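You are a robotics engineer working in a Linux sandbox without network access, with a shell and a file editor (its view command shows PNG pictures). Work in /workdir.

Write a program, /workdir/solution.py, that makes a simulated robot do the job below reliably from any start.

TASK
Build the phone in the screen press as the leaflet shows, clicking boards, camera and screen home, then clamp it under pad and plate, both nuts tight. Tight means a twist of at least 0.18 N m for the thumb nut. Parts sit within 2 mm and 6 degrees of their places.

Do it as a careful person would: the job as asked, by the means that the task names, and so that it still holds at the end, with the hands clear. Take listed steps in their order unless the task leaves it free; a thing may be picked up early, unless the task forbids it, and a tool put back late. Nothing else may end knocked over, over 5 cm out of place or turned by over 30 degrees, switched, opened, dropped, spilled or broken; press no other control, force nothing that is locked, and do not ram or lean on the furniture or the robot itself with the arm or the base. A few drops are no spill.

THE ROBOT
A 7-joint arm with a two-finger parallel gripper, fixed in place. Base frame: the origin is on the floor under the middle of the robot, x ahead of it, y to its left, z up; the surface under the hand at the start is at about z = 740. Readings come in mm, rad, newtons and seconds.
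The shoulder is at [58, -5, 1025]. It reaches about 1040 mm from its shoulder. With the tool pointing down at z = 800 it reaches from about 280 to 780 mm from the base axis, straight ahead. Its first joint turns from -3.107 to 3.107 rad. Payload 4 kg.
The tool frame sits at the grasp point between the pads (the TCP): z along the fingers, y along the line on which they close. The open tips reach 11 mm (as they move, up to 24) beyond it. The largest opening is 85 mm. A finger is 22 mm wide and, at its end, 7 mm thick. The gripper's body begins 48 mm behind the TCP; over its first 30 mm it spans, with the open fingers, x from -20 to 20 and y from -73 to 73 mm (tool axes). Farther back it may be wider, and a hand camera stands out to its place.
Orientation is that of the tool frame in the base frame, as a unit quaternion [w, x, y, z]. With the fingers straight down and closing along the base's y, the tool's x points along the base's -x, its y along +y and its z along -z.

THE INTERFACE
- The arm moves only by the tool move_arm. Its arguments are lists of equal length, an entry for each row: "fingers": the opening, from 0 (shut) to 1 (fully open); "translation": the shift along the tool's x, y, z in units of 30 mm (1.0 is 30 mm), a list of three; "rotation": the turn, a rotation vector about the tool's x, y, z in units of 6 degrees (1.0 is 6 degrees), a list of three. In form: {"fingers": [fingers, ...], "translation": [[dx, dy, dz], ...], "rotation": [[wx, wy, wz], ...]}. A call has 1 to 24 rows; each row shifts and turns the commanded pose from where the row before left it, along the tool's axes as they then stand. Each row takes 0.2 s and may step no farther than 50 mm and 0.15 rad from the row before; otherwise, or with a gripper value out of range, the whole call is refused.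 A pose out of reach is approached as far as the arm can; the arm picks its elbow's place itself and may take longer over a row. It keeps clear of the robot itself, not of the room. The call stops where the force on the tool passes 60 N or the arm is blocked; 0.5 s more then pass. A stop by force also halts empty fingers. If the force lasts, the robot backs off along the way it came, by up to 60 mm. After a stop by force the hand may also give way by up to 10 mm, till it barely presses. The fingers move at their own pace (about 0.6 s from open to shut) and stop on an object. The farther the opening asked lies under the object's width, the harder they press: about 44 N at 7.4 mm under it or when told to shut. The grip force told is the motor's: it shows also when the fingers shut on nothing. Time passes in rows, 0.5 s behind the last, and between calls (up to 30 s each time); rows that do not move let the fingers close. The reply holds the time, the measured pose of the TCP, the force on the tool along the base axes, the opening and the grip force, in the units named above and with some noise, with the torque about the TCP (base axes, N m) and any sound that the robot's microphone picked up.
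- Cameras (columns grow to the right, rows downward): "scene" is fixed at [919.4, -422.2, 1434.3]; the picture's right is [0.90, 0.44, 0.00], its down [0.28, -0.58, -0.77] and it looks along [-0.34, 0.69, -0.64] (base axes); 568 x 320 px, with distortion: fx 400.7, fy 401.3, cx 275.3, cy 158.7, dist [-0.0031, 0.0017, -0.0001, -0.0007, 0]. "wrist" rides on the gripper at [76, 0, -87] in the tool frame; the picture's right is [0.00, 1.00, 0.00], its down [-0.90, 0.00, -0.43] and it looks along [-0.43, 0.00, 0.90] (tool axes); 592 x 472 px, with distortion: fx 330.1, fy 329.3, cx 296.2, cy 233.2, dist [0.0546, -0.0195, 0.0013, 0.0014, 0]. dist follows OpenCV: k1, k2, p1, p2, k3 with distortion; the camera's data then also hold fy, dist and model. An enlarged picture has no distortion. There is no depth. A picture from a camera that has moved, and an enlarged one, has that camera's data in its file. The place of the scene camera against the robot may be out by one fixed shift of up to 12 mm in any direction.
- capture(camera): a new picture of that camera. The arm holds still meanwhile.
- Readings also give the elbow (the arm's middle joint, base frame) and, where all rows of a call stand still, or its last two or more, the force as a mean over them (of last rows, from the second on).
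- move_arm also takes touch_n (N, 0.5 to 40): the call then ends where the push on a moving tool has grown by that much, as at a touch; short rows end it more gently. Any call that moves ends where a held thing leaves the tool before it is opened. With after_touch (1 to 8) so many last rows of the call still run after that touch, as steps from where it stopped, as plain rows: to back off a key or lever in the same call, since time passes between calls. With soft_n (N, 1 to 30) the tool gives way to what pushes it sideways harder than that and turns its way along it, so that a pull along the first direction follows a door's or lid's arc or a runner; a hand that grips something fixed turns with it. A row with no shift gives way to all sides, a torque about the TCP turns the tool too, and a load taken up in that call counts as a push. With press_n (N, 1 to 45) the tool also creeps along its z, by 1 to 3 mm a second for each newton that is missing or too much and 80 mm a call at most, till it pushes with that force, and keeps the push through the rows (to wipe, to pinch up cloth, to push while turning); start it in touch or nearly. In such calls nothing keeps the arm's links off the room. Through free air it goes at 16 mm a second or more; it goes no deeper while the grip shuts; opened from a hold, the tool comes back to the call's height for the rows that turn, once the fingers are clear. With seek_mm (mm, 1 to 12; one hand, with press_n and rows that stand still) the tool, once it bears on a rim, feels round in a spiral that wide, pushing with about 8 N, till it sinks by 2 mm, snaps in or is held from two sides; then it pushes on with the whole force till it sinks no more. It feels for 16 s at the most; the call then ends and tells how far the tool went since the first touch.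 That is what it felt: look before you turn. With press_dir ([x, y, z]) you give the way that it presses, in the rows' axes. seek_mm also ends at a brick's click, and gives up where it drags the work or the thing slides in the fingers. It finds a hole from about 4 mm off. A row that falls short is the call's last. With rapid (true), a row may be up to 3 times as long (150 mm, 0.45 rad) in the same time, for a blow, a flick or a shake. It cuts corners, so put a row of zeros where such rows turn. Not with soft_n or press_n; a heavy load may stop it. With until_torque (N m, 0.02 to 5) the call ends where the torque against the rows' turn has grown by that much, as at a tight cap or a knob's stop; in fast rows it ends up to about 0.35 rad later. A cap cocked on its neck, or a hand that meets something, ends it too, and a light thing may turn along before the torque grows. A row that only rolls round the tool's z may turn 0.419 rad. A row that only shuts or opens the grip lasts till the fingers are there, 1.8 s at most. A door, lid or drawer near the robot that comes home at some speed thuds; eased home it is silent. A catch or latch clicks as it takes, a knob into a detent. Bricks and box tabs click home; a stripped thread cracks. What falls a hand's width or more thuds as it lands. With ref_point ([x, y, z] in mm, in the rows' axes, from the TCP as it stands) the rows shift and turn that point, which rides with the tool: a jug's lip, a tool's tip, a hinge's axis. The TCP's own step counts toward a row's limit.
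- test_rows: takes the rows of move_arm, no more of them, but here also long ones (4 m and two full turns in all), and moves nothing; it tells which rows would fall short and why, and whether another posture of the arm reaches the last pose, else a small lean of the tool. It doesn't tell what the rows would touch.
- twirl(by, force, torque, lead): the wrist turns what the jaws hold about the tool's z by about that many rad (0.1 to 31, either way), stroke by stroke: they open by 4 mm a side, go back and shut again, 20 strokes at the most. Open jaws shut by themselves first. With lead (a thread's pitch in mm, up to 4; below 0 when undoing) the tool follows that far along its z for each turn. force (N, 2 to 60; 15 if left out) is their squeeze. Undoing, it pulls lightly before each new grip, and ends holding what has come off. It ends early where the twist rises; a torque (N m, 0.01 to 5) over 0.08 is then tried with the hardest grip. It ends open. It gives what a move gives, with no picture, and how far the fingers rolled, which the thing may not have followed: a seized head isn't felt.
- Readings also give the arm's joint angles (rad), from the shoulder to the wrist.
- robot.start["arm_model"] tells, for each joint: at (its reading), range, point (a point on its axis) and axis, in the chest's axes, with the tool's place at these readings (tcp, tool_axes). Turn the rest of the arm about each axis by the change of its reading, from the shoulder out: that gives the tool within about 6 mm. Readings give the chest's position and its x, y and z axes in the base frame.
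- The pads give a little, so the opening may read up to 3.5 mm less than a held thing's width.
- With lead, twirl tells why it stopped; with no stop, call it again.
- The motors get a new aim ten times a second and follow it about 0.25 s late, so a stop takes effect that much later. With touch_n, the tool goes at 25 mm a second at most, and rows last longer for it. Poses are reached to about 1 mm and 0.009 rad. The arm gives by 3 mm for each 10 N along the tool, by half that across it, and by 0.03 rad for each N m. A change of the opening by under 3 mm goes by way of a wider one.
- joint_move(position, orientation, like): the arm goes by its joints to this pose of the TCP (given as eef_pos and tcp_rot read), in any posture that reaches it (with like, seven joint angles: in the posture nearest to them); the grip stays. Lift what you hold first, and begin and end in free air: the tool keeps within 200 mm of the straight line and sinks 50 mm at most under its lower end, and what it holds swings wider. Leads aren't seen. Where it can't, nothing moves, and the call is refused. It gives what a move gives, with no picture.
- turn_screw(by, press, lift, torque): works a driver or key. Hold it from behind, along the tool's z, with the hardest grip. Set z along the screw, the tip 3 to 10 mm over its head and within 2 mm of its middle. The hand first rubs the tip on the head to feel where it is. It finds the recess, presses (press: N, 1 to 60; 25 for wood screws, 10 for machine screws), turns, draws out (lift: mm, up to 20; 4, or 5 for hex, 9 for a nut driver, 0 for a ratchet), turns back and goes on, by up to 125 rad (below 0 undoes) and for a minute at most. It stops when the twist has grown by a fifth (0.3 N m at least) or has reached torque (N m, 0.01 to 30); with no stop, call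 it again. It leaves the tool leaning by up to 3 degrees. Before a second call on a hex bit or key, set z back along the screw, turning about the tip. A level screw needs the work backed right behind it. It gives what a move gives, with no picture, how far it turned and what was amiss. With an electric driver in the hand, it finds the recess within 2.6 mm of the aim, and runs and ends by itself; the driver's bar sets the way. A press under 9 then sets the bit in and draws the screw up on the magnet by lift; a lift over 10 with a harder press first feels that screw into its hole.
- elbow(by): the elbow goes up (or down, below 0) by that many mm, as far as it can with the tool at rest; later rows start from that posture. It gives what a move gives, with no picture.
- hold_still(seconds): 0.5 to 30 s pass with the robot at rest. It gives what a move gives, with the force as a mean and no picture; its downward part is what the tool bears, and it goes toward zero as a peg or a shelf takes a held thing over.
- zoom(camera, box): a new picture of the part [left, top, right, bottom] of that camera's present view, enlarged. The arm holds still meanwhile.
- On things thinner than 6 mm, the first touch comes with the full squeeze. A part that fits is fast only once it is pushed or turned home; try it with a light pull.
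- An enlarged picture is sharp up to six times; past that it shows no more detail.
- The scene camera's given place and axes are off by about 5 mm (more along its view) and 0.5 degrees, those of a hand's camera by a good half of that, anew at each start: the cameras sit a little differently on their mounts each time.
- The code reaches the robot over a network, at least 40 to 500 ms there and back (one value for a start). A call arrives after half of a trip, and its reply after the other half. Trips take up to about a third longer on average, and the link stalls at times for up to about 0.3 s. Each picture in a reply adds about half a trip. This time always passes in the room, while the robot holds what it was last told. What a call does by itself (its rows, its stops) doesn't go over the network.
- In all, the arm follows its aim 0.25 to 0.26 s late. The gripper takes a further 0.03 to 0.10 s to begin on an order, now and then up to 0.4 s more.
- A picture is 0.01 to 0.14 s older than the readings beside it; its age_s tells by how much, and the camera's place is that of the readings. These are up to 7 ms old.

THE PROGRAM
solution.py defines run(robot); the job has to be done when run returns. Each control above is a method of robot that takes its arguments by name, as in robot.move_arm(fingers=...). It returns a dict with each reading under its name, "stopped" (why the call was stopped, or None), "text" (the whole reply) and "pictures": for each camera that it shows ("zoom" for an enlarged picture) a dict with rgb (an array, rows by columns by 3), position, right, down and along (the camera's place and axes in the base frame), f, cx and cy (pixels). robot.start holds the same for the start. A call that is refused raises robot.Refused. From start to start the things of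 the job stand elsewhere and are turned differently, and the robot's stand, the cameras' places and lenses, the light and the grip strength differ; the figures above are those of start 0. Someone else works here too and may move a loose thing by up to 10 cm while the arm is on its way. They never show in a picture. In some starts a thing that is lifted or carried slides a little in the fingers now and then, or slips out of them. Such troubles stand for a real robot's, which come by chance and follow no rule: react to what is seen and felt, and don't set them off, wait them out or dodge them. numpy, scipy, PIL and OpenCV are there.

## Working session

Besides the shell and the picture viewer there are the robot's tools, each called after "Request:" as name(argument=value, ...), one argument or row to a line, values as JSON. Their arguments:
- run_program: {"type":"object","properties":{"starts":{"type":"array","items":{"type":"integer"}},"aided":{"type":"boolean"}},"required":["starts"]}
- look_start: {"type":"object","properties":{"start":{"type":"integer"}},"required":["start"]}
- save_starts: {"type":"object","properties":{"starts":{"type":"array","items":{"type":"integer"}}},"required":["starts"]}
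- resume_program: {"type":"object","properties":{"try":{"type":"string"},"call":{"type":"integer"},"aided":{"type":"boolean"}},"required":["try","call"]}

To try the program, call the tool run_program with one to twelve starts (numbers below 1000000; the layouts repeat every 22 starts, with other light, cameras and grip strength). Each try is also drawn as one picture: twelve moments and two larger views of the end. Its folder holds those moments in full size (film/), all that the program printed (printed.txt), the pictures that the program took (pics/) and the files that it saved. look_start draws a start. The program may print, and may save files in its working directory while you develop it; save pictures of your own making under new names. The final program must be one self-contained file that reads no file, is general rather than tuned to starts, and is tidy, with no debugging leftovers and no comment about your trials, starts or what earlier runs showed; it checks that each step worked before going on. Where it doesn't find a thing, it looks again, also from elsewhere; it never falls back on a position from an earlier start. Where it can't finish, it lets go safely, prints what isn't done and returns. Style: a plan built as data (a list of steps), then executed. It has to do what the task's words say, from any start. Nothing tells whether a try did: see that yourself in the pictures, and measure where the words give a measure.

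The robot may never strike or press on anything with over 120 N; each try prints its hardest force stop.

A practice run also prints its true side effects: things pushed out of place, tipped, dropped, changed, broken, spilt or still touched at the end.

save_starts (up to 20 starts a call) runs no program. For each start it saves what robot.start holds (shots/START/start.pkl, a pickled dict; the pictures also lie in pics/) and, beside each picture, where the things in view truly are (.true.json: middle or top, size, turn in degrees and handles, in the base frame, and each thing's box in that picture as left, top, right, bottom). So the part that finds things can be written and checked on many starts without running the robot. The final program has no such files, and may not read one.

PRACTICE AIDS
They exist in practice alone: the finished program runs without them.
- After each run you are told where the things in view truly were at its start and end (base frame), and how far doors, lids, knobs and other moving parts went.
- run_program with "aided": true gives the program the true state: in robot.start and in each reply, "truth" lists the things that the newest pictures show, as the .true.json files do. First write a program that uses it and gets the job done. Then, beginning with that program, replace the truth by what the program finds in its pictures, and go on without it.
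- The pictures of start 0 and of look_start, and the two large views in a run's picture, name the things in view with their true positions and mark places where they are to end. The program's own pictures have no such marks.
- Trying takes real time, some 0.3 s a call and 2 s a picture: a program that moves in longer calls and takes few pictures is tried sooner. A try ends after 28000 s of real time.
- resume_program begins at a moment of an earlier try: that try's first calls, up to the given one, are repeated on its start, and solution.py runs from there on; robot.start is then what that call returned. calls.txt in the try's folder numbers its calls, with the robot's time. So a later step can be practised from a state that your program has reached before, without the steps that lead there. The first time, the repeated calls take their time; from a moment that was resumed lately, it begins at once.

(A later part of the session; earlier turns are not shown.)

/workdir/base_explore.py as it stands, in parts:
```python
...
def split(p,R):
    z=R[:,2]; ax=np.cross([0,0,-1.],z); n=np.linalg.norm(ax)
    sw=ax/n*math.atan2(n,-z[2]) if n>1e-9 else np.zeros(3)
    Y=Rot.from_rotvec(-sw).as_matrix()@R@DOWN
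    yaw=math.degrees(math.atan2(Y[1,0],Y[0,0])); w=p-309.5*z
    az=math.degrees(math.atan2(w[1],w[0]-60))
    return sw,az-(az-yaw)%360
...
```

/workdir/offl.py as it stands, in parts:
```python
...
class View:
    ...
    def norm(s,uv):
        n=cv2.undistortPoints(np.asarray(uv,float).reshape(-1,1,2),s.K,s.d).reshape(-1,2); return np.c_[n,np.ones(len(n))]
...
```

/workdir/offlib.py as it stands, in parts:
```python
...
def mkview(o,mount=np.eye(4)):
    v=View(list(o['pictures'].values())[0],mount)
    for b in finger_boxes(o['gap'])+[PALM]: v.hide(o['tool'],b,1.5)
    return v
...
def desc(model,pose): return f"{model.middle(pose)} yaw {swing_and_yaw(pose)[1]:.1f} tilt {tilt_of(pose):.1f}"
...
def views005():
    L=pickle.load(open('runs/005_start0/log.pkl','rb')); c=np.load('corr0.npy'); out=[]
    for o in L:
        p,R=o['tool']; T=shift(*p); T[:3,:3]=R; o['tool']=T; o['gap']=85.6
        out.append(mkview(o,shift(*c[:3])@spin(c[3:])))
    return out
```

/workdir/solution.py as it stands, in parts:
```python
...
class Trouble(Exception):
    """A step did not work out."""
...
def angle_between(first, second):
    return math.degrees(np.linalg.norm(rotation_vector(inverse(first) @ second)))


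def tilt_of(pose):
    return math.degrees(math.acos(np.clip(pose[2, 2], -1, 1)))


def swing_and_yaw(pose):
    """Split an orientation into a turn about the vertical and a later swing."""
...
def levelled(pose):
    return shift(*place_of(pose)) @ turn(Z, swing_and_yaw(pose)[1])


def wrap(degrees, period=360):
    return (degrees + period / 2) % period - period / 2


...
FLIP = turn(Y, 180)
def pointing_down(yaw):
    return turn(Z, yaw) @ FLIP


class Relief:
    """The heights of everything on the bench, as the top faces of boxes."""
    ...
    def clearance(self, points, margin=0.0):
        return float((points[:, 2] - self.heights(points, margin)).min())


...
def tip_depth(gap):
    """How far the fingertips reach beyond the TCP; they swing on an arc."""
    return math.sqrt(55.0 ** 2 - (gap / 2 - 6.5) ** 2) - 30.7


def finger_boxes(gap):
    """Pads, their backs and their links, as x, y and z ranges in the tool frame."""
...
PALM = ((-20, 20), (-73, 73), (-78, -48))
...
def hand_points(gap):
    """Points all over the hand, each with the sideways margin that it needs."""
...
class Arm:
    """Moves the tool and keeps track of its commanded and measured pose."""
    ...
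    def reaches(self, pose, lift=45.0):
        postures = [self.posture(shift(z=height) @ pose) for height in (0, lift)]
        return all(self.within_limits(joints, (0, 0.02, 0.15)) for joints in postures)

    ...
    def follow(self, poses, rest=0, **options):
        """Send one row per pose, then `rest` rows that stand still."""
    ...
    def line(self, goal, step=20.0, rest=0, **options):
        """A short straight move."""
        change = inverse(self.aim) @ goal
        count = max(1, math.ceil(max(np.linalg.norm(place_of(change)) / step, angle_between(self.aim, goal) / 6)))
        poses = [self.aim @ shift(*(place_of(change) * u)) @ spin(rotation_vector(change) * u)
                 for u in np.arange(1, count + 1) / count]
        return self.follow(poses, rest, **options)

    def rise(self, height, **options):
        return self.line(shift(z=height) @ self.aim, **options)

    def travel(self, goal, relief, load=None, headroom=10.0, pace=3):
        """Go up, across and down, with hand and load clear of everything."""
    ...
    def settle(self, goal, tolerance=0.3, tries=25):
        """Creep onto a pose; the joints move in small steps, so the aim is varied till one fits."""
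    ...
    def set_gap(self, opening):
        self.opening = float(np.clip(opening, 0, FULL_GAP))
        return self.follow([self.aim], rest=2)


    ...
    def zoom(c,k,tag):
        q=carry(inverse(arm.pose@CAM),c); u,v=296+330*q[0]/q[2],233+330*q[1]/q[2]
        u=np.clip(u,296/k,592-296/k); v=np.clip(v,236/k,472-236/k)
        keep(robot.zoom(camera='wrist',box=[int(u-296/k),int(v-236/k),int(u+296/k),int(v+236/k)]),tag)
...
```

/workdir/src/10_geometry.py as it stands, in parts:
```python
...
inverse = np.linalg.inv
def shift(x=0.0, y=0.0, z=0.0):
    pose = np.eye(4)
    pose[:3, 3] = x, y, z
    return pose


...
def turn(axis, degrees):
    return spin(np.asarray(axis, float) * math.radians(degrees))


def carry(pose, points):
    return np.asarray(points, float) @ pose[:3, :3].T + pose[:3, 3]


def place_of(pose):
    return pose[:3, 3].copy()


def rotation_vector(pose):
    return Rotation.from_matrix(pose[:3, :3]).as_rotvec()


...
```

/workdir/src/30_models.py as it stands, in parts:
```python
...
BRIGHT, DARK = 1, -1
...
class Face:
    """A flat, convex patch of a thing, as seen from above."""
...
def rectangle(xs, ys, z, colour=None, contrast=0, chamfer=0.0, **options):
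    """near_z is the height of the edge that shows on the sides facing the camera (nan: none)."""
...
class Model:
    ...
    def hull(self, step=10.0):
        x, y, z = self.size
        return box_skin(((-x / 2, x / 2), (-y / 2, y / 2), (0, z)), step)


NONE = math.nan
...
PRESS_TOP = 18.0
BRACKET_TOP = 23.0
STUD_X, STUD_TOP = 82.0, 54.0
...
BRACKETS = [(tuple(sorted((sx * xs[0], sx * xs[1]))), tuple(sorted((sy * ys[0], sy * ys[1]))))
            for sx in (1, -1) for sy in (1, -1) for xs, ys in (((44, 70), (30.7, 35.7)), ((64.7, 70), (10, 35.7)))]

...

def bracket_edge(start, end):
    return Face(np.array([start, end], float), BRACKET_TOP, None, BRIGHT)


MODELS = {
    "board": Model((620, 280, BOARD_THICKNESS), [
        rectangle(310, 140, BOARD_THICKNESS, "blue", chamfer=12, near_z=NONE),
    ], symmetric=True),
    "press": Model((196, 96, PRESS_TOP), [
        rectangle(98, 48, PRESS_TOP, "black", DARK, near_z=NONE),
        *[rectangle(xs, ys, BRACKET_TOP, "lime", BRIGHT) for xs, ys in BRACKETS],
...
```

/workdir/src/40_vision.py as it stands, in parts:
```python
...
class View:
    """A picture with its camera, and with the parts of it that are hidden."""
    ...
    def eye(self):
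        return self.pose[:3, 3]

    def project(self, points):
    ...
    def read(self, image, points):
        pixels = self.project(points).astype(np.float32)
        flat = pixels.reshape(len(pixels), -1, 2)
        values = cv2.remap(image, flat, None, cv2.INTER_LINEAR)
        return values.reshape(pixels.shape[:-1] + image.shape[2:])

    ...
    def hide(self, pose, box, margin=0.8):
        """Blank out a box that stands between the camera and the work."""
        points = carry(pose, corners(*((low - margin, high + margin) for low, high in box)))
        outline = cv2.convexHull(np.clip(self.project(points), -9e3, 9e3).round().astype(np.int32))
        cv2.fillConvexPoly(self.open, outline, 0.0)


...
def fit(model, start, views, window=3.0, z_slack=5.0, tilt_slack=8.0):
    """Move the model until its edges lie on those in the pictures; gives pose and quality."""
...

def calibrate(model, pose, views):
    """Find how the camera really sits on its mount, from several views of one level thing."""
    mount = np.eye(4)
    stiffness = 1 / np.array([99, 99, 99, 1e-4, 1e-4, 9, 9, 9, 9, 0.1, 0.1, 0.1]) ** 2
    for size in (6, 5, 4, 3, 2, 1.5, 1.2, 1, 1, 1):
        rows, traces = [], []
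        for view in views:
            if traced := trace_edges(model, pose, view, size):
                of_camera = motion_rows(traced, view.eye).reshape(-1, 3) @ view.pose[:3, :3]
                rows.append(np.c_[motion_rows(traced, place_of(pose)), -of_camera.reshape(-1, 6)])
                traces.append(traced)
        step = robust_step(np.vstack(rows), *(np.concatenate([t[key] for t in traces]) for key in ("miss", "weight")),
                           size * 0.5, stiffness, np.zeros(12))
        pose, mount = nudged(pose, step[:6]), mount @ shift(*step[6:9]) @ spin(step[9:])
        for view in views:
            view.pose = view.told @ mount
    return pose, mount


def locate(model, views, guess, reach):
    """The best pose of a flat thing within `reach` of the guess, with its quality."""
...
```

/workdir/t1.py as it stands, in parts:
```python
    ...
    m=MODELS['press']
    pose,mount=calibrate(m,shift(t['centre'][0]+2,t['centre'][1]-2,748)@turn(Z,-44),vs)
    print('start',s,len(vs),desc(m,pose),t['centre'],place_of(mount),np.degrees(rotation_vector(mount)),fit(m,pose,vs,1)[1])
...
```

```bash
cd /workdir && python3 - <<'E'
import re
s=open('src/30_models.py').read()
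s=s.replace('''def bracket_edge(start, end):
    return Face(np.array([start, end], float), BRACKET_TOP, None, BRIGHT)


''','')
s=s.replace("BRACKET_TOP = 23.0","BRACKET_TOP = 23.6")
s=s.replace("rectangle(98, 48, PRESS_TOP, \"black\", DARK, near_z=NONE)","rectangle(97.9, 47.9, PRESS_TOP, \"black\", DARK, near_z=NONE)")
s=s.replace("(((44, 70), (30.7, 35.7)), ((64.7, 70), (10, 35.7)))","(((43.8, 69.8), (30.1, 35.8)), ((64.1, 69.8), (9.8, 35.8)))")
open('src/30_models.py','w').write(s)
s=open('src/40_vision.py').read()
s=s.replace('''def calibrate(model, pose, views):
    """Find how the camera really sits on its mount, from several views of one level thing."""
    mount = np.eye(4)
    stiffness = 1 / np.array([99, 99, 99, 1e-4, 1e-4, 9, 9, 9, 9, 0.1, 0.1, 0.1]) ** 2
''','''def calibrate(model, pose, views):
    """Find how the camera really sits on its mount, from views of a level thing of known height."""
    mount = inverse(views[0].told) @ views[0].pose
    stiffness = 1 / np.array([99, 99, 1e-3, 1e-5, 1e-5, 9, 9, 9, 9, 0.1, 0.1, 0.1]) ** 2
''')
open('src/40_vision.py','w').write(s)
E
cat > t4.py <<'E'
from offlib import *
import sys
vs=views005(); items=[]
m=MODELS['press']
g=shift(647,272,746)@turn(Z,-45)
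use=[v for v in vs if v.read(v.open,carry(g,[[0,0,18]]))[0]>.9]
pose,q=fit(m,g,use,2,5,.01); print(desc(m,pose),pose[2,3],q)
for s in (1,2,4,5,6,8,9):
    L,truth,st=pickle.load(open(f'runs/010_start{s}/log.pkl','rb'))
    vs=[mkview(o) for o in L if o['tag']=='screen press']
    t=[t for t in truth if t['name']=='screen press'][0]
    pose,mount=calibrate(m,shift(t['centre'][0]+2,t['centre'][1]-2,746)@turn(Z,-44),vs)
    print('start',s,len(vs),desc(m,pose),t['centre'],place_of(mount),np.degrees(rotation_vector(mount)),fit(m,pose,vs,1)[1])
E
python3 t4.py; sed -i 's/,748)@turn(Z,-44)/,746)@turn(Z,-44)/' t1.py; python3 t1.py | cut -c1-150
```

```text
[646.69 271.86 754.92] yaw -45.0 tilt 0.0 745.91878744213 0.7643947216454353
start 1 4 [575.87 272.57 755.  ] yaw -45.2 tilt 0.0 [576.0, 272.0, 773.0] [ 3.26  1.39 -0.38] [-0.02 -0.06  0.18] 0.7825404251654953
start 2 4 [575.48 272.   755.  ] yaw -45.1 tilt 0.0 [576.0, 272.0, 773.0] [-3.74  0.54  0.56] [-0.04 -0.35  0.18] 0.7297847151138577
start 4 4 [576.08 342.09 755.  ] yaw -45.0 tilt 0.0 [576.0, 343.0, 773.0] [-0.1   2.45  1.47] [ 0.12  0.16 -0.32] 0.7458628436647793
start 5 4 [576.62 414.65 755.  ] yaw -44.6 tilt 0.0 [576.0, 414.0, 773.0] [-4.12  2.54  1.8 ] [ 0.17  0.39 -0.27] 0.7816071131125586
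start 6 4 [611.08 377.99 755.  ] yaw -44.8 tilt 0.0 [612.0, 378.0, 773.0] [0.89 2.85 0.41] [-0.01  0.13 -0.03] 0.7749196740917176
start 8 4 [540.57 377.5  755.  ] yaw -45.0 tilt 0.0 [541.0, 378.0, 773.0] [-1.9   2.42 -9.45] [ 0.02 -0.39  0.13] 0.7629706252100921
start 9 4 [611.4  236.92 755.  ] yaw -45.1 tilt 0.0 [612.0, 237.0, 773.0] [ 0.74 -0.65  1.26] [-0.12 -0.19  0.17] 0.7419366035236264
start 1 4 [575.87 272.57 755.  ] yaw -45.2 tilt 0.0 [576.0, 272.0, 773.0] [ 3.26  1.39 -0.38] [-0.02 -0.06  0.18] 0.7825404251654953
  housing         q 0.80 col [1.0, 1.0] err [-0.28  0.56 -0.58] yaw -0.1 tilt 0.2/0 z 745.82 0.4s 
  card reader     q 0.65 col [1.0, 0.79] err [-1.09 -0.23 -1.03] yaw -0.7 tilt 3.4/0 z 752.47 0.2s BAD
  speaker         q 0.71 col [1.0, 0.99] err [-0.38  0.4  -0.23] yaw -0.2 tilt 0.3/0 z 753.27 0.2s 
  motor           q 0.80 col [1.0, 1.0] err [-0.49 -0.62  0.28] yaw -0.2 tilt 1.2/0 z 753.79 0.1s 
  battery         q 0.76 col [0.77, 0.77] err [-1.22  0.79 -0.47] yaw 0.2 tilt 1.7/0 z 755.04 0.3s BAD
  pad             q 0.85 col [1.0, 1.0] err [-0.79 -0.17 -0.63] yaw 0.1 tilt 4.6/5 z 744.38 0.2s 
  plate           q 0.74 col [1.0, 1.0] err [ 0.08  0.67 -0.47] yaw -0.3 tilt 0.6/0 z 752.53 0.2s 
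  main board      q 0.70 col [0.99, 1.0] err [-1.03  0.7   0.26] yaw -0.9 tilt 11.4/12 z 745.81 0.4s 
  charging board  q 0.59 col [0.92, 0.66] err [-0.52 -0.66 -1.26] yaw -0.3 tilt 1.8/0 z 752.24 0.3s BAD
  camera          q 0.71 col [1.0, 0.59] err [ 0.01  0.77 -0.11] yaw -0.9 tilt 2.7/0 z 753.39 0.2s BAD
  screen          q 0.61 col [0.9, 0.46] err [-0.51  0.74 -0.16] yaw -0.1 tilt 0.3/0 z 750.54 0.3s 
start 2 4 [575.48 272.   755.  ] yaw -45.1 tilt 0.0 [576.0, 272.0, 773.0] [-3.74  0.54  0.56] [-0.04 -0.35  0.18] 0.7297847151138577
  housing         q 0.70 col [0.99, 1.0] err [-1.17 -0.51 -0.01] yaw -0.2 tilt 0.1/0 z 746.39 0.4s 
  card reader     q 0.87 col [1.0, 1.0] err [-1.18 -0.3   0.26] yaw -0.3 tilt 2.6/0 z 753.76 0.1s BAD
  speaker         q 0.87 col [1.0, 0.97] err [-0.59 -0.1   0.27] yaw -0.1 tilt 0.1/0 z 753.77 0.2s 
  motor           q 0.85 col [1.0, 1.0] err [-1.12 -0.49  0.13] yaw -0.5 tilt 0.9/0 z 753.63 0.1s 
  battery         q 0.92 col [0.94, 0.92] err [-1.46  0.17  0.66] yaw 0.3 tilt 11.6/11 z 754.21 0.2s BAD
  pad             q 0.94 col [1.0, 1.0] err [-0.91  0.19 -0.7 ] yaw 0.4 tilt 0.3/0 z 745.30 0.2s 
  plate           q 0.82 col [1.0, 1.0] err [-0.56  0.01 -0.29] yaw -0.2 tilt 0.9/0 z 752.71 0.2s 
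  main board      q 0.73 col [0.99, 0.99] err [-1.06 -0.45  0.92] yaw -0.4 tilt 1.4/0 z 756.42 0.4s 
  charging board  q 0.67 col [0.9, 0.87] err [-1.17 -0.58 -0.98] yaw -0.7 tilt 3.4/0 z 752.52 0.2s BAD
  camera          q 0.64 col [0.99, 0.94] err [-1.06  0.23 -0.18] yaw -0.4 tilt 2.0/0 z 753.32 0.2s BAD
  screen          q 0.36 col [0.55, 0.54] err [-0.03  0.54 -0.02] yaw -0.2 tilt 2.2/0 z 750.68 0.3s BAD
start 4 4 [576.08 342.09 755.  ] yaw -45.0 tilt 0.0 [576.0, 343.0, 773.0] [-0.1   2.45  1.47] [ 0.12  0.16 -0.32] 0.7458628436647793
  housing         q 0.74 col [1.0, 1.0] err [-0.8  -0.54  0.15] yaw -0.0 tilt 0.3/0 z 746.55 0.3s 
  speaker         q 0.96 col [1.0, 0.79] err [-0.19 -1.15  0.25] yaw 0.1 tilt 0.6/0 z 753.75 0.2s 
  motor           q 0.87 col [0.99, 1.0] err [-0.84 -0.48  0.34] yaw 0.0 tilt 1.3/0 z 753.84 0.2s 
  battery         q 0.96 col [0.99, 1.0] err [-0.14 -1.17  0.15] yaw 0.6 tilt 12.2/12 z 748.71 0.2s 
  pad             q 0.85 col [1.0, 1.0] err [-0.27 -0.88  0.05] yaw 0.3 tilt 0.5/0 z 746.05 0.1s 
  plate           q 0.83 col [1.0, 1.0] err [-0.05 -0.96  0.82] yaw -0.1 tilt 1.2/0 z 753.82 0.2s 
  main board      q 0.71 col [0.99, 0.99] err [-0.29 -1.38  0.21] yaw 0.1 tilt 0.5/0 z 740.71 0.3s BAD
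  charging board  q 0.66 col [0.91, 0.77] err [-0.63 -0.37 -0.31] yaw -0.2 tilt 3.4/0 z 753.20 0.2s BAD
  camera          q 0.92 col [1.0, 0.59] err [-0.22 -0.82  0.37] yaw -0.1 tilt 1.2/0 z 753.87 0.2s 
  screen          q 0.76 col [1.0, 0.95] err [ 0.08 -0.88  0.2 ] yaw -0.0 tilt 0.5/0 z 750.90 0.3s 
  card reader     q 0.88 col [1.0, 1.0] err [-0.72 -0.79  0.53] yaw -0.2 tilt 2.0/0 z 754.03 0.2s BAD
start 5 4 [576.62 414.65 755.  ] yaw -44.6 tilt 0.0 [576.0, 414.0, 773.0] [-4.12  2.54  1.8 ] [ 0.17  0.39 -0.27] 0.7816071131125586
  housing         q 0.71 col [0.91, 1.0] err [0.88 0.85 0.71] yaw 0.5 tilt 6.6/6 z 744.13 0.4s 
  card reader     q 0.71 col [1.0, 1.0] err [0.33 0.24 0.03] yaw 0.3 tilt 2.9/0 z 753.53 0.2s BAD
  speaker         q 0.59 col [1.0, 0.91] err [ 0.87  3.38 -3.33] yaw 0.7 tilt 2.1/0 z 750.17 0.2s BAD
  motor           q 0.85 col [1.0, 1.0] err [0.47 0.74 0.5 ] yaw 0.2 tilt 0.7/0 z 754.00 0.1s 
  battery         q 0.55 col [0.81, 0.62] err [-1.07  0.35  3.49] yaw 0.3 tilt 2.8/0 z 758.99 0.3s BAD
  pad             q 0.88 col [1.0, 1.0] err [ 0.12  1.23 -0.05] yaw 0.8 tilt 8.9/9 z 745.00 0.1s 
  plate           q 0.59 col [1.0, 1.0] err [ 0.34  0.56 -0.13] yaw 0.6 tilt 0.9/0 z 752.87 0.2s 
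  main board      q 0.64 col [0.99, 0.35] err [0.32 1.09 0.21] yaw 0.9 tilt 1.2/0 z 746.71 0.3s 
  charging board  q 0.64 col [0.94, 0.54] err [ 0.68  1.04 -0.64] yaw 0.4 tilt 1.2/0 z 752.86 0.2s 
  camera          q 0.65 col [1.0, 0.53] err [-0.28 -0.03 -0.83] yaw -0.1 tilt 1.4/0 z 752.67 0.2s 
  screen          q 0.51 col [0.95, 0.7] err [0.31 1.21 0.39] yaw 0.5 tilt 0.7/0 z 751.09 0.2s 
start 6 4 [611.08 377.99 755.  ] yaw -44.8 tilt 0.0 [612.0, 378.0, 773.0] [0.89 2.85 0.41] [-0.01  0.13 -0.03] 0.7749196740917176
  housing         q 0.56 col [0.88, 0.64] err [-0.88 -0.06  0.75] yaw 0.2 tilt 1.0/0 z 747.15 0.3s 
  card reader     q 0.77 col [1.0, 1.0] err [-1.18 -0.4   0.77] yaw -0.1 tilt 1.1/0 z 754.27 0.2s 
  speaker         q 0.71 col [1.0, 0.62] err [-4.26  0.16 -5.15] yaw -0.0 tilt 2.3/0 z 748.35 0.2s BAD
  motor           q 0.77 col [1.0, 1.0] err [-1.09 -1.47  0.37] yaw 0.4 tilt 6.4/0 z 753.89 0.1s BAD
  battery         q 0.79 col [0.99, 0.52] err [-1.66 -0.39  0.64] yaw 0.1 tilt 6.0/6 z 744.15 0.2s BAD
  pad             q 0.86 col [1.0, 1.0] err [-0.97 -0.72 -0.48] yaw 0.3 tilt 0.1/0 z 745.52 0.2s 
  plate           q 0.80 col [0.97, 1.0] err [-1.22 -0.05 -0.02] yaw 0.2 tilt 1.0/0 z 752.98 0.2s 
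  main board      q 0.65 col [0.9, 0.55] err [-0.68 -0.73  0.86] yaw 0.8 tilt 1.1/0 z 752.36 0.4s 
  charging board  q 0.68 col [0.88, 0.6] err [-0.08 -1.06  0.43] yaw -0.2 tilt 2.2/0 z 753.94 0.2s BAD
  camera          q 0.89 col [1.0, 0.67] err [-1.23 -0.49  0.03] yaw -0.1 tilt 1.7/0 z 753.53 0.2s BAD
  screen          q 0.53 col [0.85, 0.49] err [-0.06  0.84  1.37] yaw 0.1 tilt 4.9/0 z 752.07 0.2s BAD
start 8 4 [540.57 377.5  755.  ] yaw -45.0 tilt 0.0 [541.0, 378.0, 773.0] [-1.9   2.42 -9.45] [ 0.02 -0.39  0.13] 0.7629706252100921
  housing         q 0.83 col [1.0, 1.0] err [ 0.19 -0.87  0.15] yaw -0.5 tilt 0.1/0 z 740.55 0.3s 
  card reader     q 0.84 col [1.0, 1.0] err [-0.13 -0.64 -0.08] yaw -0.2 tilt 3.4/0 z 753.43 0.1s BAD
  speaker         q 0.87 col [1.0, 0.94] err [-0.3  -1.04  0.03] yaw 0.0 tilt 0.3/0 z 753.53 0.2s 
  motor           q 0.94 col [1.0, 1.0] err [ 0.31 -1.26  0.63] yaw -0.2 tilt 0.7/0 z 754.13 0.1s 
  battery         q 0.85 col [0.97, 0.97] err [-0.46 -0.51 -0.02] yaw 0.3 tilt 0.6/0 z 746.48 0.2s 
  pad             q 0.92 col [1.0, 1.0] err [ 0.1  -0.97 -0.21] yaw 0.1 tilt 0.4/0 z 745.79 0.1s 
  plate           q 0.88 col [0.92, 1.0] err [-0.05 -0.46 -0.01] yaw -0.0 tilt 1.7/0 z 752.99 0.2s BAD
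  main board      q 0.70 col [0.74, 0.99] err [-0.45 -0.69  0.42] yaw -0.6 tilt 10.2/10 z 750.96 0.3s 
  charging board  q 0.68 col [0.87, 0.85] err [ 0.53 -1.31 -0.07] yaw -0.5 tilt 4.1/0 z 753.43 0.2s BAD
  camera          q 0.90 col [1.0, 0.83] err [-0.34 -0.22 -0.12] yaw -0.1 tilt 1.8/0 z 753.38 0.2s BAD
  screen          q 0.87 col [0.99, 1.0] err [-0.65 -0.82  0.35] yaw -0.0 tilt 0.3/0 z 751.05 0.2s 
start 9 4 [611.4  236.92 755.  ] yaw -45.1 tilt 0.0 [612.0, 237.0, 773.0] [ 0.74 -0.65  1.26] [-0.12 -0.19  0.17] 0.7419366035236264
  housing         q 0.77 col [0.94, 0.95] err [-0.24  0.11  0.03] yaw -0.1 tilt 0.2/0 z 746.43 0.4s 
  card reader     q 0.88 col [1.0, 1.0] err [-0.2  -0.42  0.25] yaw -0.2 tilt 3.1/0 z 753.75 0.1s BAD
  speaker         q 0.93 col [1.0, 0.94] err [-0.62 -0.6   0.15] yaw -0.1 tilt 0.4/0 z 753.65 0.2s 
  motor           q 0.95 col [1.0, 1.0] err [-0.33 -0.08  0.38] yaw -0.2 tilt 0.1/0 z 753.88 0.1s 
  battery         q 0.95 col [1.0, 0.99] err [-0.3  -0.27 -0.47] yaw -0.5 tilt 0.4/0 z 746.03 0.2s 
  pad             q 0.86 col [1.0, 1.0] err [ 0.03  0.13 -0.83] yaw -0.0 tilt 0.1/0 z 745.17 0.1s 
  plate           q 0.89 col [1.0, 1.0] err [-0.31 -0.07  0.  ] yaw -0.1 tilt 1.8/0 z 753.01 0.2s BAD
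  main board      q 0.62 col [0.99, 0.7] err [-0.64 -0.06  0.96] yaw -0.4 tilt 8.6/8 z 751.48 0.3s 
  charging board  q 0.70 col [0.93, 0.59] err [ 0.44  0.26 -0.04] yaw -1.0 tilt 3.9/0 z 753.47 0.2s BAD
  camera          q 0.84 col [1.0, 0.77] err [-0.46  0.04 -0.18] yaw 0.1 tilt 0.6/0 z 753.32 0.2s 
  screen          q 0.74 col [0.97, 0.91] err [-0.45  0.16  0.17] yaw -0.0 tilt 0.8/0 z 750.87 0.2s 
```

```bash
cd /workdir && cat > src/50_bench.py <<'E'
# --------------------------------------------------------------------- bench

NOMINAL_TABLE = 740.0
PRESS_ON_BOARD = shift(0, 40, BOARD_THICKNESS)


@dataclass
class Thing:
    name: str
    model: Model
    pose: np.ndarray = None
    fitted: bool = False

    @property
    def middle(self):
        return self.model.middle(self.pose)


def top_box(frame, xs, ys, z):
    return frame @ shift(np.mean(xs), np.mean(ys), z), (np.ptp(xs) / 2, np.ptp(ys) / 2)


class Bench:
    """Where everything was last seen."""

    def __init__(self, names):
        self.things = {name: Thing(name, MODELS[name.rstrip(" 12")]) for name in names}
        self.table = NOMINAL_TABLE
        self.press = self.board = None
        self.obstacles = []

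    def known(self, without=()):
        return [thing for thing in self.things.values() if thing.pose is not None and thing not in without]

    def fixtures(self):
        boxes = [MODELS["board"].top(self.board), MODELS["press"].top(self.press), *self.obstacles]
        boxes += [(self.board @ shift(x, y, BOARD_THICKNESS + height), half) for (x, y), half, height in PEDESTALS]
        boxes += [top_box(self.press, xs, ys, BRACKET_TOP) for xs, ys in BRACKETS]
        return boxes + [(self.press @ shift(side * STUD_X, 0, STUD_TOP), (4, 4)) for side in (1, -1)]

    def relief(self, *without):
        return Relief(self.table, self.fixtures() + [thing.model.top(thing.pose) for thing in self.known(without)])


class Eyes:
    """Aims the hand camera and takes its pictures."""

    def __init__(self, robot, arm, bench):
        self.robot, self.arm, self.bench = robot, arm, bench
        self.lens = View(robot.start["pictures"]["wrist"])
        self.camera = inverse(arm.pose) @ self.lens.told
        self.frame = np.array(self.lens.rgb.shape[1::-1])
        self.mount = np.eye(4)
        self.gains = np.ones(3)

    def pixels(self, tool, points):
        self.lens.pose = tool @ self.camera @ self.mount
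        return self.lens.project(np.asarray(points, float))

    def snap(self, points=None):
        """A picture, enlarged so that it just holds the points."""
        if points is None:
            picture = self.robot.capture(camera="wrist")["pictures"]["wrist"]
        else:
            pixels = np.clip(self.pixels(self.arm.pose, points), 0, self.frame)
            half = self.frame / 2 * np.clip((np.ptp(pixels, axis=0) / self.frame).max(), 1 / 5, 0.95)
            middle = np.clip((pixels.min(axis=0) + pixels.max(axis=0)) / 2, half, self.frame - half)
            box = np.r_[middle - half, middle + half].astype(int).tolist()
            picture = self.robot.zoom(camera="wrist", box=box)["pictures"]["zoom"]
        view = View(picture, self.mount, self.gains)
        for box in finger_boxes(self.arm.gap) + [PALM]:
            view.hide(self.arm.pose, box)
        return view

    def vantages(self, point, distance, prefer, load=None):
        """Two tool poses that show the point from its left and right, turned as nearly like `prefer` as may be."""
        relief = self.bench.relief()
        hand, margins = hand_points(self.arm.gap)
        options = [(angle_between(pointing_down(yaw) @ turn(Y, lean), prefer) + 2 * abs(lean) + 90 * (0.3 - ahead),
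                    yaw, lean, ahead)
                   for yaw in swing_and_yaw(prefer @ FLIP)[1] + np.arange(0, 360, 15)
                   for lean in (0, 15, 30, 45, -15) for ahead in (0.3, 0.0, -0.2)]
        for _, yaw, lean, ahead in sorted(options):
            level = pointing_down(yaw)
            leaning = level @ turn(Y, lean)
            eyes = point + carry(level, distance * np.array([(ahead, 0.36, -1), (ahead, -0.36, -1)]))
            poses = [shift(*(eye - carry(leaning, place_of(self.camera)))) @ leaning for eye in eyes]
            sights = np.vstack([np.linspace(point + Z * 12, eye, 30)[2:] for eye in eyes])
            if (0.18 < self.pixels(poses[0], point)[1] / self.frame[1] < 0.52
                    and all(self.arm.reaches(pose, 10) for pose in poses)
                    and all(relief.clearance(carry(pose, hand), margins + 8) > 10 for pose in poses)
                    and relief.clearance(sights) > 0):
                return sorted(poses, key=lambda pose: np.linalg.norm(place_of(pose) - place_of(self.arm.aim)))
        raise Trouble("there is no place from which to look")

    def look(self, point, radius, prefer=None):
        """Two enlarged pictures of a ball round the point."""
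        views = []
        for pose in self.vantages(point, max(170.0, 2.3 * radius), self.arm.aim if prefer is None else prefer):
            self.arm.travel(pose, self.bench.relief())
            ring = [carry(turn(Z, angle), radius * X) for angle in range(0, 360, 30)]
            views.append(self.snap(point + np.array(ring)))
        return views


E
cat > dev_exp.py <<'E'
import pickle, time
NAMES={'phone housing':'housing','card reader':'card reader','loudspeaker':'speaker','vibration motor':'motor','phone battery':'battery','foam pad':'pad','pressure plate':'plate','main board':'main board','charging board':'charging board','selfie camera':'camera','new screen':'screen','thumb nut':'nut','screen press':'press','blue job board':'board'}
np.set_printoptions(precision=2,suppress=True,linewidth=170)
def desc(pose): return f"{place_of(pose)} yaw {swing_and_yaw(pose)[1]:.1f} tilt {tilt_of(pose):.1f}"
def brief(r):
    keys=('time','eef_pos','tcp_rot','contact_force','wrist_torque','finger_gap','finger_force','joint angles','elbow','chest','mean force','truth')
    return ' | '.join(l for l in r['text'].split('\n') if l and not l.startswith(keys))[:300]
def setup(robot):
    arm=Arm(robot); bench=Bench(['housing','main board','card reader','camera','charging board','motor','speaker','battery','screen','pad','plate','nut 1','nut 2']); eyes=Eyes(robot,arm,bench)
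    c=[t for t in robot.start['truth'] if t['name']=='pressure plate'][0]['centre']
    bench.board=shift(c[0],c[1],740)@turn(Z,-45)@shift(0,90,0); bench.press=bench.board@PRESS_ON_BOARD
    bench.obstacles=[(bench.board@shift(-25,240,130)@turn(X,63),(260,150))]
    views=[]; truth={}
    for yaw in (-225,-135,-45):
        views+=eyes.look(carry(bench.press,Z*20),100,pointing_down(yaw))
    arm.set_gap(0); arm.travel(bench.press@shift(z=18+24+8)@pointing_down(-90),bench.relief(),headroom=5)
    r=arm.rise(-16,touch_n=4); z=arm.pose[2,3]-tip_depth(arm.gap); print('touch',z,arm.gap,arm.force,brief(r)); arm.rise(30); arm.set_gap(85)
    bench.press[2,3]=z-PRESS_TOP
    bench.press,eyes.mount=calibrate(MODELS['press'],bench.press,views); print('press',desc(bench.press),'mount',place_of(eyes.mount),np.degrees(rotation_vector(eyes.mount)))
    bench.board=bench.press@inverse(PRESS_ON_BOARD); bench.table=bench.board[2,3]
    for x in (-250,0,250):
        arm.travel(bench.board@shift(x,0,330)@pointing_down(-90),bench.relief())
        for t in robot.capture(camera='wrist')['truth']:
            if t['name'] in NAMES: truth[t['name'],tuple(t['centre'])]=t
    k=0
    for t in truth.values():
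        n=NAMES[t['name']]
        if n=='nut': k+=1; n=f'nut {k}'
        if n in bench.things: bench.things[n].pose=shift(*t['centre'])@turn(Z,t['yaw'])@shift(z=-bench.things[n].model.size[2]/2)
    return arm,bench,eyes
BAYS={'motor':(-49.75,21.1),'charging board':(-49.75,1.85),'speaker':(-49.75,-19.4),'battery':(-8.05,0),'main board':(41.8,-8.1),'card reader':(32.65,20.4),'camera':(51.35,20.4)}
def run(robot):
    arm,bench,eyes=setup(robot); T=bench.things; log=[]
    def state(tag,r): print(f"   {tag}: tip {carry(inverse(bench.press),carry(arm.pose,Z*tip_depth(arm.gap)))-(0,0,18)} gap {arm.gap} grip {r['finger_force']} F {arm.force} t {r['time']} {brief(r)}")
    def see(t,prefer=None,reach=8):
        vs=eyes.look(t.middle,t.model.radius+10,prefer); t.pose,q=locate(t.model,vs,t.pose,reach); print(t.name,'seen',desc(inverse(bench.press@shift(z=18))@t.pose),'q',round(q,2)); return vs
    def pick(t,quarter,depth,squeeze,prefer):
        see(t,prefer)
        if tilt_of(t.pose)<7: t.pose=levelled(t.pose)
        if t.model.symmetric and abs(wrap(swing_and_yaw(t.pose)[1]+45))>90: t.pose=t.pose@turn(Z,180)
        w=t.model.size[1-quarter%2]
        g=t.pose@shift(z=t.model.size[2]-depth+tip_depth(w))@pointing_down(90*quarter)
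        arm.set_gap(w+8); arm.travel(shift(z=15)@g,bench.relief(),headroom=5)
        r=arm.line(g,touch_n=6); arm.settle(g); print('   miss',place_of(arm.pose)-place_of(g))
        r=arm.set_gap(w-squeeze); state('closed',r); t.hold=inverse(arm.pose)@t.pose; t.hold[1,3]=0
        r=arm.rise(15); state('lifted',r)
    def hover(t,target,h):
        arm.travel(shift(z=h)@target@inverse(t.hold),bench.relief(t),carry(t.hold,t.model.hull()),headroom=4)
        v=eyes.snap(np.vstack([carry(arm.pose@t.hold,t.model.hull()*(1.4,1.4,1)),carry(target,t.model.hull()*(1.4,1.4,1))]))
        p,q=fit(t.model,arm.pose@t.hold,[v],2,0.5,3); print('   in hand change',desc(inverse(arm.pose@t.hold)@p),'q',round(q,2),'gap',arm.gap)
        log.append((t.name,v.rgb,v.pose,v.focal,v.centre,arm.pose,t.hold,arm.gap))
    def put(t,target,h,wiggle=True):
        g=target@inverse(t.hold); arm.settle(shift(z=h)@g,0.25); print('   miss',place_of(arm.pose)-place_of(shift(z=h)@g))
        r=arm.rise(-h-3,touch_n=4); state('down',r); print('   part off',desc(inverse(target)@arm.pose@t.hold))
        if wiggle:
            a=arm.aim; r=arm.follow([a@shift(0.8*math.cos(u),0.8*math.sin(u)) for u in np.arange(9)*math.pi/4]+[a],rest=2); state('wiggled',r); print('   part off',desc(inverse(target)@arm.pose@t.hold))
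        r=arm.set_gap(arm.gap+5); state('opened',r); arm.rise(20); t.pose=target
    def push(t,offs=((0,0),),force=25):
        arm.set_gap(0)
        for o in offs:
            g=t.pose@shift(*o,t.model.size[2]+tip_depth(0))@pointing_down(-90); arm.travel(shift(z=6)@g,bench.relief(),headroom=4)
            r=arm.rise(-10,touch_n=3); state('touch',r)
            for k in range(3):
                r=arm.rise(-force/9,rest=2); state('push',r)
            arm.rise(force/3+8)
        arm.set_gap(60)
    seat=bench.press@shift(z=18)
    t=T['housing']; pick(t,0,3.5,4,pointing_down(-45)); hover(t,seat,12); put(t,seat,8,False); see(t,pointing_down(-135))
    H=levelled(t.pose); H[2,3]=seat[2,3]
    for n,quarter in (('main board',-1),('card reader',-1),('camera',-1),('charging board',-1),('motor',-1),('speaker',-1),('battery',-1)):
        t=T[n]; target=H@shift(*BAYS[n],FLOOR)
        if n=='main board': quarter=-1
        try:
            pick(t,quarter,2.0,2.5,pointing_down(-135)); hover(t,target,10); put(t,target,5)
            see(t,pointing_down(-135),3); t.pose=target; push(t); see(t,pointing_down(-135),3); t.pose=target
        except Trouble as e: print(e); arm.set_gap(80)
    t=T['screen']; target=H@shift(z=5.4)
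    pick(t,0,2.5,3,pointing_down(-45)); hover(t,target,10); put(t,target,5,False); see(t,pointing_down(-135),3); t.pose=target; push(t,((0,0),(40,0),(-40,0))); see(t,pointing_down(-135),3)
    pickle.dump(log,open('log.pkl','wb'))
E
cat src/*.py dev_exp.py > solution.py
```

```text
(no output)
```

Request:
run_program(
  starts=[4],
  aided=true,
)

```text
start 4: the program crashed; ended at 43 s after 23 calls; force stops 0; side effects: none; picture: runs/011_start4/film.png
truly, at the start (base frame, mm): phone housing middle [467.0, 523.0, 749.0], turned -45.0 degrees; card reader middle [651.0, 78.0, 756.0], turned -45.0 degrees; loudspeaker middle [636.0, 170.0, 756.0], turned -45.0 degrees; vibration motor middle [672.0, 134.0, 756.0], turned -45.0 degrees; phone battery middle [351.0, 329.0, 751.0], turned -15.0 degrees; foam pad middle [849.0, 203.0, 750.0], turned -123.0 degrees; pressure plate middle [484.0, 251.0, 757.0], turned -45.0 degrees; main board middle [210.0, 491.0, 743.0], turned -43.0 degrees; charging board middle [580.0, 148.0, 756.0], turned -45.0 degrees; selfie camera middle [615.0, 113.0, 756.0], turned -45.0 degrees; new screen middle [404.0, 461.0, 753.0], turned -45.0 degrees; thumb nut middle [651.0, 215.0, 754.0], turned -88.0 degrees; thumb nut middle [780.0, 293.0, 751.0], turned -167.0 degrees; blue job board middle [548.0, 315.0, 746.0], turned -45.0 degrees; screen press middle [576.0, 343.0, 773.0], turned -45.0 degrees
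truly, at the end (base frame, mm): phone housing middle [467.0, 523.0, 749.0], turned -45.0 degrees; card reader middle [651.0, 78.0, 756.0], turned -45.0 degrees; loudspeaker middle [636.0, 170.0, 756.0], turned -45.0 degrees; vibration motor middle [672.0, 134.0, 756.0], turned -45.0 degrees; phone battery middle [351.0, 329.0, 751.0], turned -15.0 degrees; foam pad middle [849.0, 203.0, 750.0], turned -123.0 degrees; pressure plate middle [484.0, 251.0, 757.0], turned -45.0 degrees; main board middle [210.0, 491.0, 743.0], turned -43.0 degrees; charging board middle [580.0, 148.0, 756.0], turned -45.0 degrees; selfie camera middle [615.0, 113.0, 756.0], turned -45.0 degrees; new screen middle [404.0, 461.0, 753.0], turned -45.0 degrees; thumb nut middle [651.0, 215.0, 754.0], turned -88.0 degrees; thumb nut middle [780.0, 293.0, 751.0], turned -167.0 degrees; screen press middle [576.0, 343.0, 773.0], turned -45.0 degrees; blue job board middle [548.0, 315.0, 746.0], turned -45.0 degrees
touch 765.9736327402234 0.2 [-0.6 -0.8  1.5] joints allow a turn about the tool's z of: [3.665, -3.316] | stopped in row 1: the force on the tool changed by as much as was asked; the commanded pose now lies on the row's line, as far along as the tool got
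press [575.86 342.06 747.97] yaw -45.0 tilt 0.0 mount [-0.07  2.72  0.32] [ 0.    0.15 -0.34]
Traceback (most recent call last):
  File "solution.py", line 925, in run
    arm,bench,eyes=setup(robot); T=bench.things; log=[]
                   ~~~~~^^^^^^^
  File "solution.py", line 914, in setup
    arm.travel(bench.board@shift(x,0,330)@pointing_down(-90),bench.relief())
    ~~~~~~~~~~^^^^^^^^^^^^^^^^^^^^^^^^^^^^^^^^^^^^^^^^^^^^^^^^^^^^^^^^^^^^^^
  File "solution.py", line 304, in travel
    raise Trouble("the arm did not get where it was sent: " + (reply["stopped"] or "out of reach"))
<run_path>.Trouble: the arm did not get where it was sent: out of reach
```

```bash
cd /workdir && python3 - <<'E'
s=open('dev_exp.py').read()
s=s.replace("""    bench.press[2,3]=z-PRESS_TOP
""","""    arm.set_gap(0)
    for x,y,h in ((0,0,20),(30,10,20),(0,40,20),(-55,33,26),(85,38,20),(0,-75,0)):
        arm.travel(bench.press@shift(x,y,h+24+6)@pointing_down(-90),bench.relief(),headroom=5)
        r=arm.rise(-14,touch_n=4); a=arm.pose[2,3]-tip_depth(arm.gap),arm.force[2]; r=arm.rise(-2,rest=3); print('touch',x,y,a,arm.pose[2,3]-tip_depth(arm.gap),arm.force); arm.rise(10)
    arm.set_gap(85)
    bench.press[2,3]=746
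""")
s=s.replace("arm.travel(bench.board@shift(x,0,330)@pointing_down(-90),bench.relief())","arm.travel(bench.board@shift(x,-30,230)@pointing_down(-90),bench.relief())")
open('dev_exp.py','w').write(s)
E
cat src/*.py dev_exp.py > solution.py
```

```text
(no output)
```

Request:
run_program(
  starts=[4],
  aided=true,
)

```text
start 4: the program ran to its end; ended at 586 s after 455 calls; force stops 0; side effects: none; picture: runs/012_start4/film.png
truly, at the start (base frame, mm): phone housing middle [467.0, 523.0, 749.0], turned -45.0 degrees; card reader middle [651.0, 78.0, 756.0], turned -45.0 degrees; loudspeaker middle [636.0, 170.0, 756.0], turned -45.0 degrees; vibration motor middle [672.0, 134.0, 756.0], turned -45.0 degrees; phone battery middle [351.0, 329.0, 751.0], turned -15.0 degrees; foam pad middle [849.0, 203.0, 750.0], turned -123.0 degrees; pressure plate middle [484.0, 251.0, 757.0], turned -45.0 degrees; main board middle [210.0, 491.0, 743.0], turned -43.0 degrees; charging board middle [580.0, 148.0, 756.0], turned -45.0 degrees; selfie camera middle [615.0, 113.0, 756.0], turned -45.0 degrees; new screen middle [404.0, 461.0, 753.0], turned -45.0 degrees; thumb nut middle [651.0, 215.0, 754.0], turned -88.0 degrees; thumb nut middle [780.0, 293.0, 751.0], turned -167.0 degrees; blue job board middle [548.0, 315.0, 746.0], turned -45.0 degrees; screen press middle [576.0, 343.0, 773.0], turned -45.0 degrees
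truly, at the end (base frame, mm): phone housing middle [574.0, 346.0, 769.0], turned -45.0 degrees; card reader middle [651.0, 77.0, 756.0], turned -45.0 degrees; loudspeaker middle [636.0, 170.0, 756.0], turned -45.0 degrees; vibration motor middle [672.0, 134.0, 756.0], turned -44.0 degrees; phone battery middle [352.0, 328.0, 751.0], turned -15.0 degrees; foam pad middle [849.0, 203.0, 750.0], turned -123.0 degrees; pressure plate middle [485.0, 251.0, 757.0], turned -45.0 degrees; main board middle [210.0, 490.0, 743.0], turned -43.0 degrees; charging board middle [580.0, 148.0, 756.0], turned -45.0 degrees; new screen middle [579.0, 343.0, 774.0], turned -45.0 degrees; thumb nut middle [651.0, 215.0, 754.0], turned -88.0 degrees; screen press middle [575.0, 346.0, 773.0], turned -45.0 degrees; blue job board middle [548.0, 315.0, 746.0], turned -45.0 degrees; screen leaflet middle [683.0, 577.0, 873.0], turned -39.0 degrees
anded pose now lies on the row's line, as far along as the tool got
   part off [ 0.13 -0.16  1.78] yaw 0.1 tilt 0.3
   opened: tip [ 0.26  0.57 10.97] gap 65.5 grip 0.1 F [-0.33 -0.13 -0.02] t 548.9 joints allow a turn about the tool's z of: [5.236, -1.745]
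screen seen [0.55 0.28 7.18] yaw 0.5 tilt 0.5 q 0.58
   touch: tip [ 1.58 -0.14 11.99] gap 0.0 grip 31.2 F [-0.8 -1.1  0.6] t 560.0 joints allow a turn about the tool's z of: [3.665, -3.316] | stopped in row 1: the force on the tool changed by as much as was asked; the commanded pose now lies on the row's line, as far along as the tool got
   push: tip [ 1.83  0.58 12.09] gap 0.0 grip 31.1 F [-0.89 -0.07  4.12] t 561.3 joints allow a turn about the tool's z of: [3.665, -3.316]
   push: tip [ 2.2   1.97 11.79] gap 0.0 grip 31.1 F [-1.31 -0.78  7.91] t 562.7 joints allow a turn about the tool's z of: [3.665, -3.316]
   push: tip [ 2.2   2.11 11.69] gap 0.0 grip 31.0 F [-1.32 -0.72 10.67] t 564.0 joints allow a turn about the tool's z of: [3.665, -3.316]
   touch: tip [41.84 -0.89 11.79] gap 0.0 grip 31.3 F [-0.3  0.2  1.2] t 567.3 joints allow a turn about the tool's z of: [3.84, -3.316] | stopped in row 1: the force on the tool changed by as much as was asked; the commanded pose now lies on the row's line, as far along as the tool got
   push: tip [42.07  0.49 11.79] gap 0.0 grip 30.9 F [ 0.   -0.35  3.08] t 568.6 joints allow a turn about the tool's z of: [3.84, -3.316]
   push: tip [42.16  0.61 11.69] gap 0.0 grip 30.7 F [-0.76 -0.55  7.07] t 570.0 joints allow a turn about the tool's z of: [3.84, -3.316]
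   push: tip [42.25  0.86 11.59] gap 0.0 grip 30.7 F [-2.38 -0.81 10.96] t 571.3 joints allow a turn about the tool's z of: [3.84, -3.316]
   touch: tip [-37.25  -1.45  11.89] gap 0.0 grip 30.7 F [ 0.3 -0.2  0.8] t 575.1 joints allow a turn about the tool's z of: [3.665, -3.491] | stopped in row 1: the force on the tool changed by as much as was asked; the commanded pose now lies on the row's line, as far along as the tool got
   push: tip [-37.18   0.14  11.59] gap 0.0 grip 30.9 F [-0.46 -0.93  5.41] t 576.4 joints allow a turn about the tool's z of: [3.665, -3.491]
   push: tip [-37.12   0.32  11.39] gap 0.0 grip 30.7 F [-1.   -0.86  9.42] t 577.7 joints allow a turn about the tool's z of: [3.665, -3.491]
   push: tip [-36.98   1.98  11.09] gap 0.0 grip 30.5 F [-1.66 -1.27 13.46] t 579.0 joints allow a turn about the tool's z of: [3.665, -3.491]
screen seen [1.08 2.23 6.94] yaw 0.6 tilt 0.5 q 0.53
```

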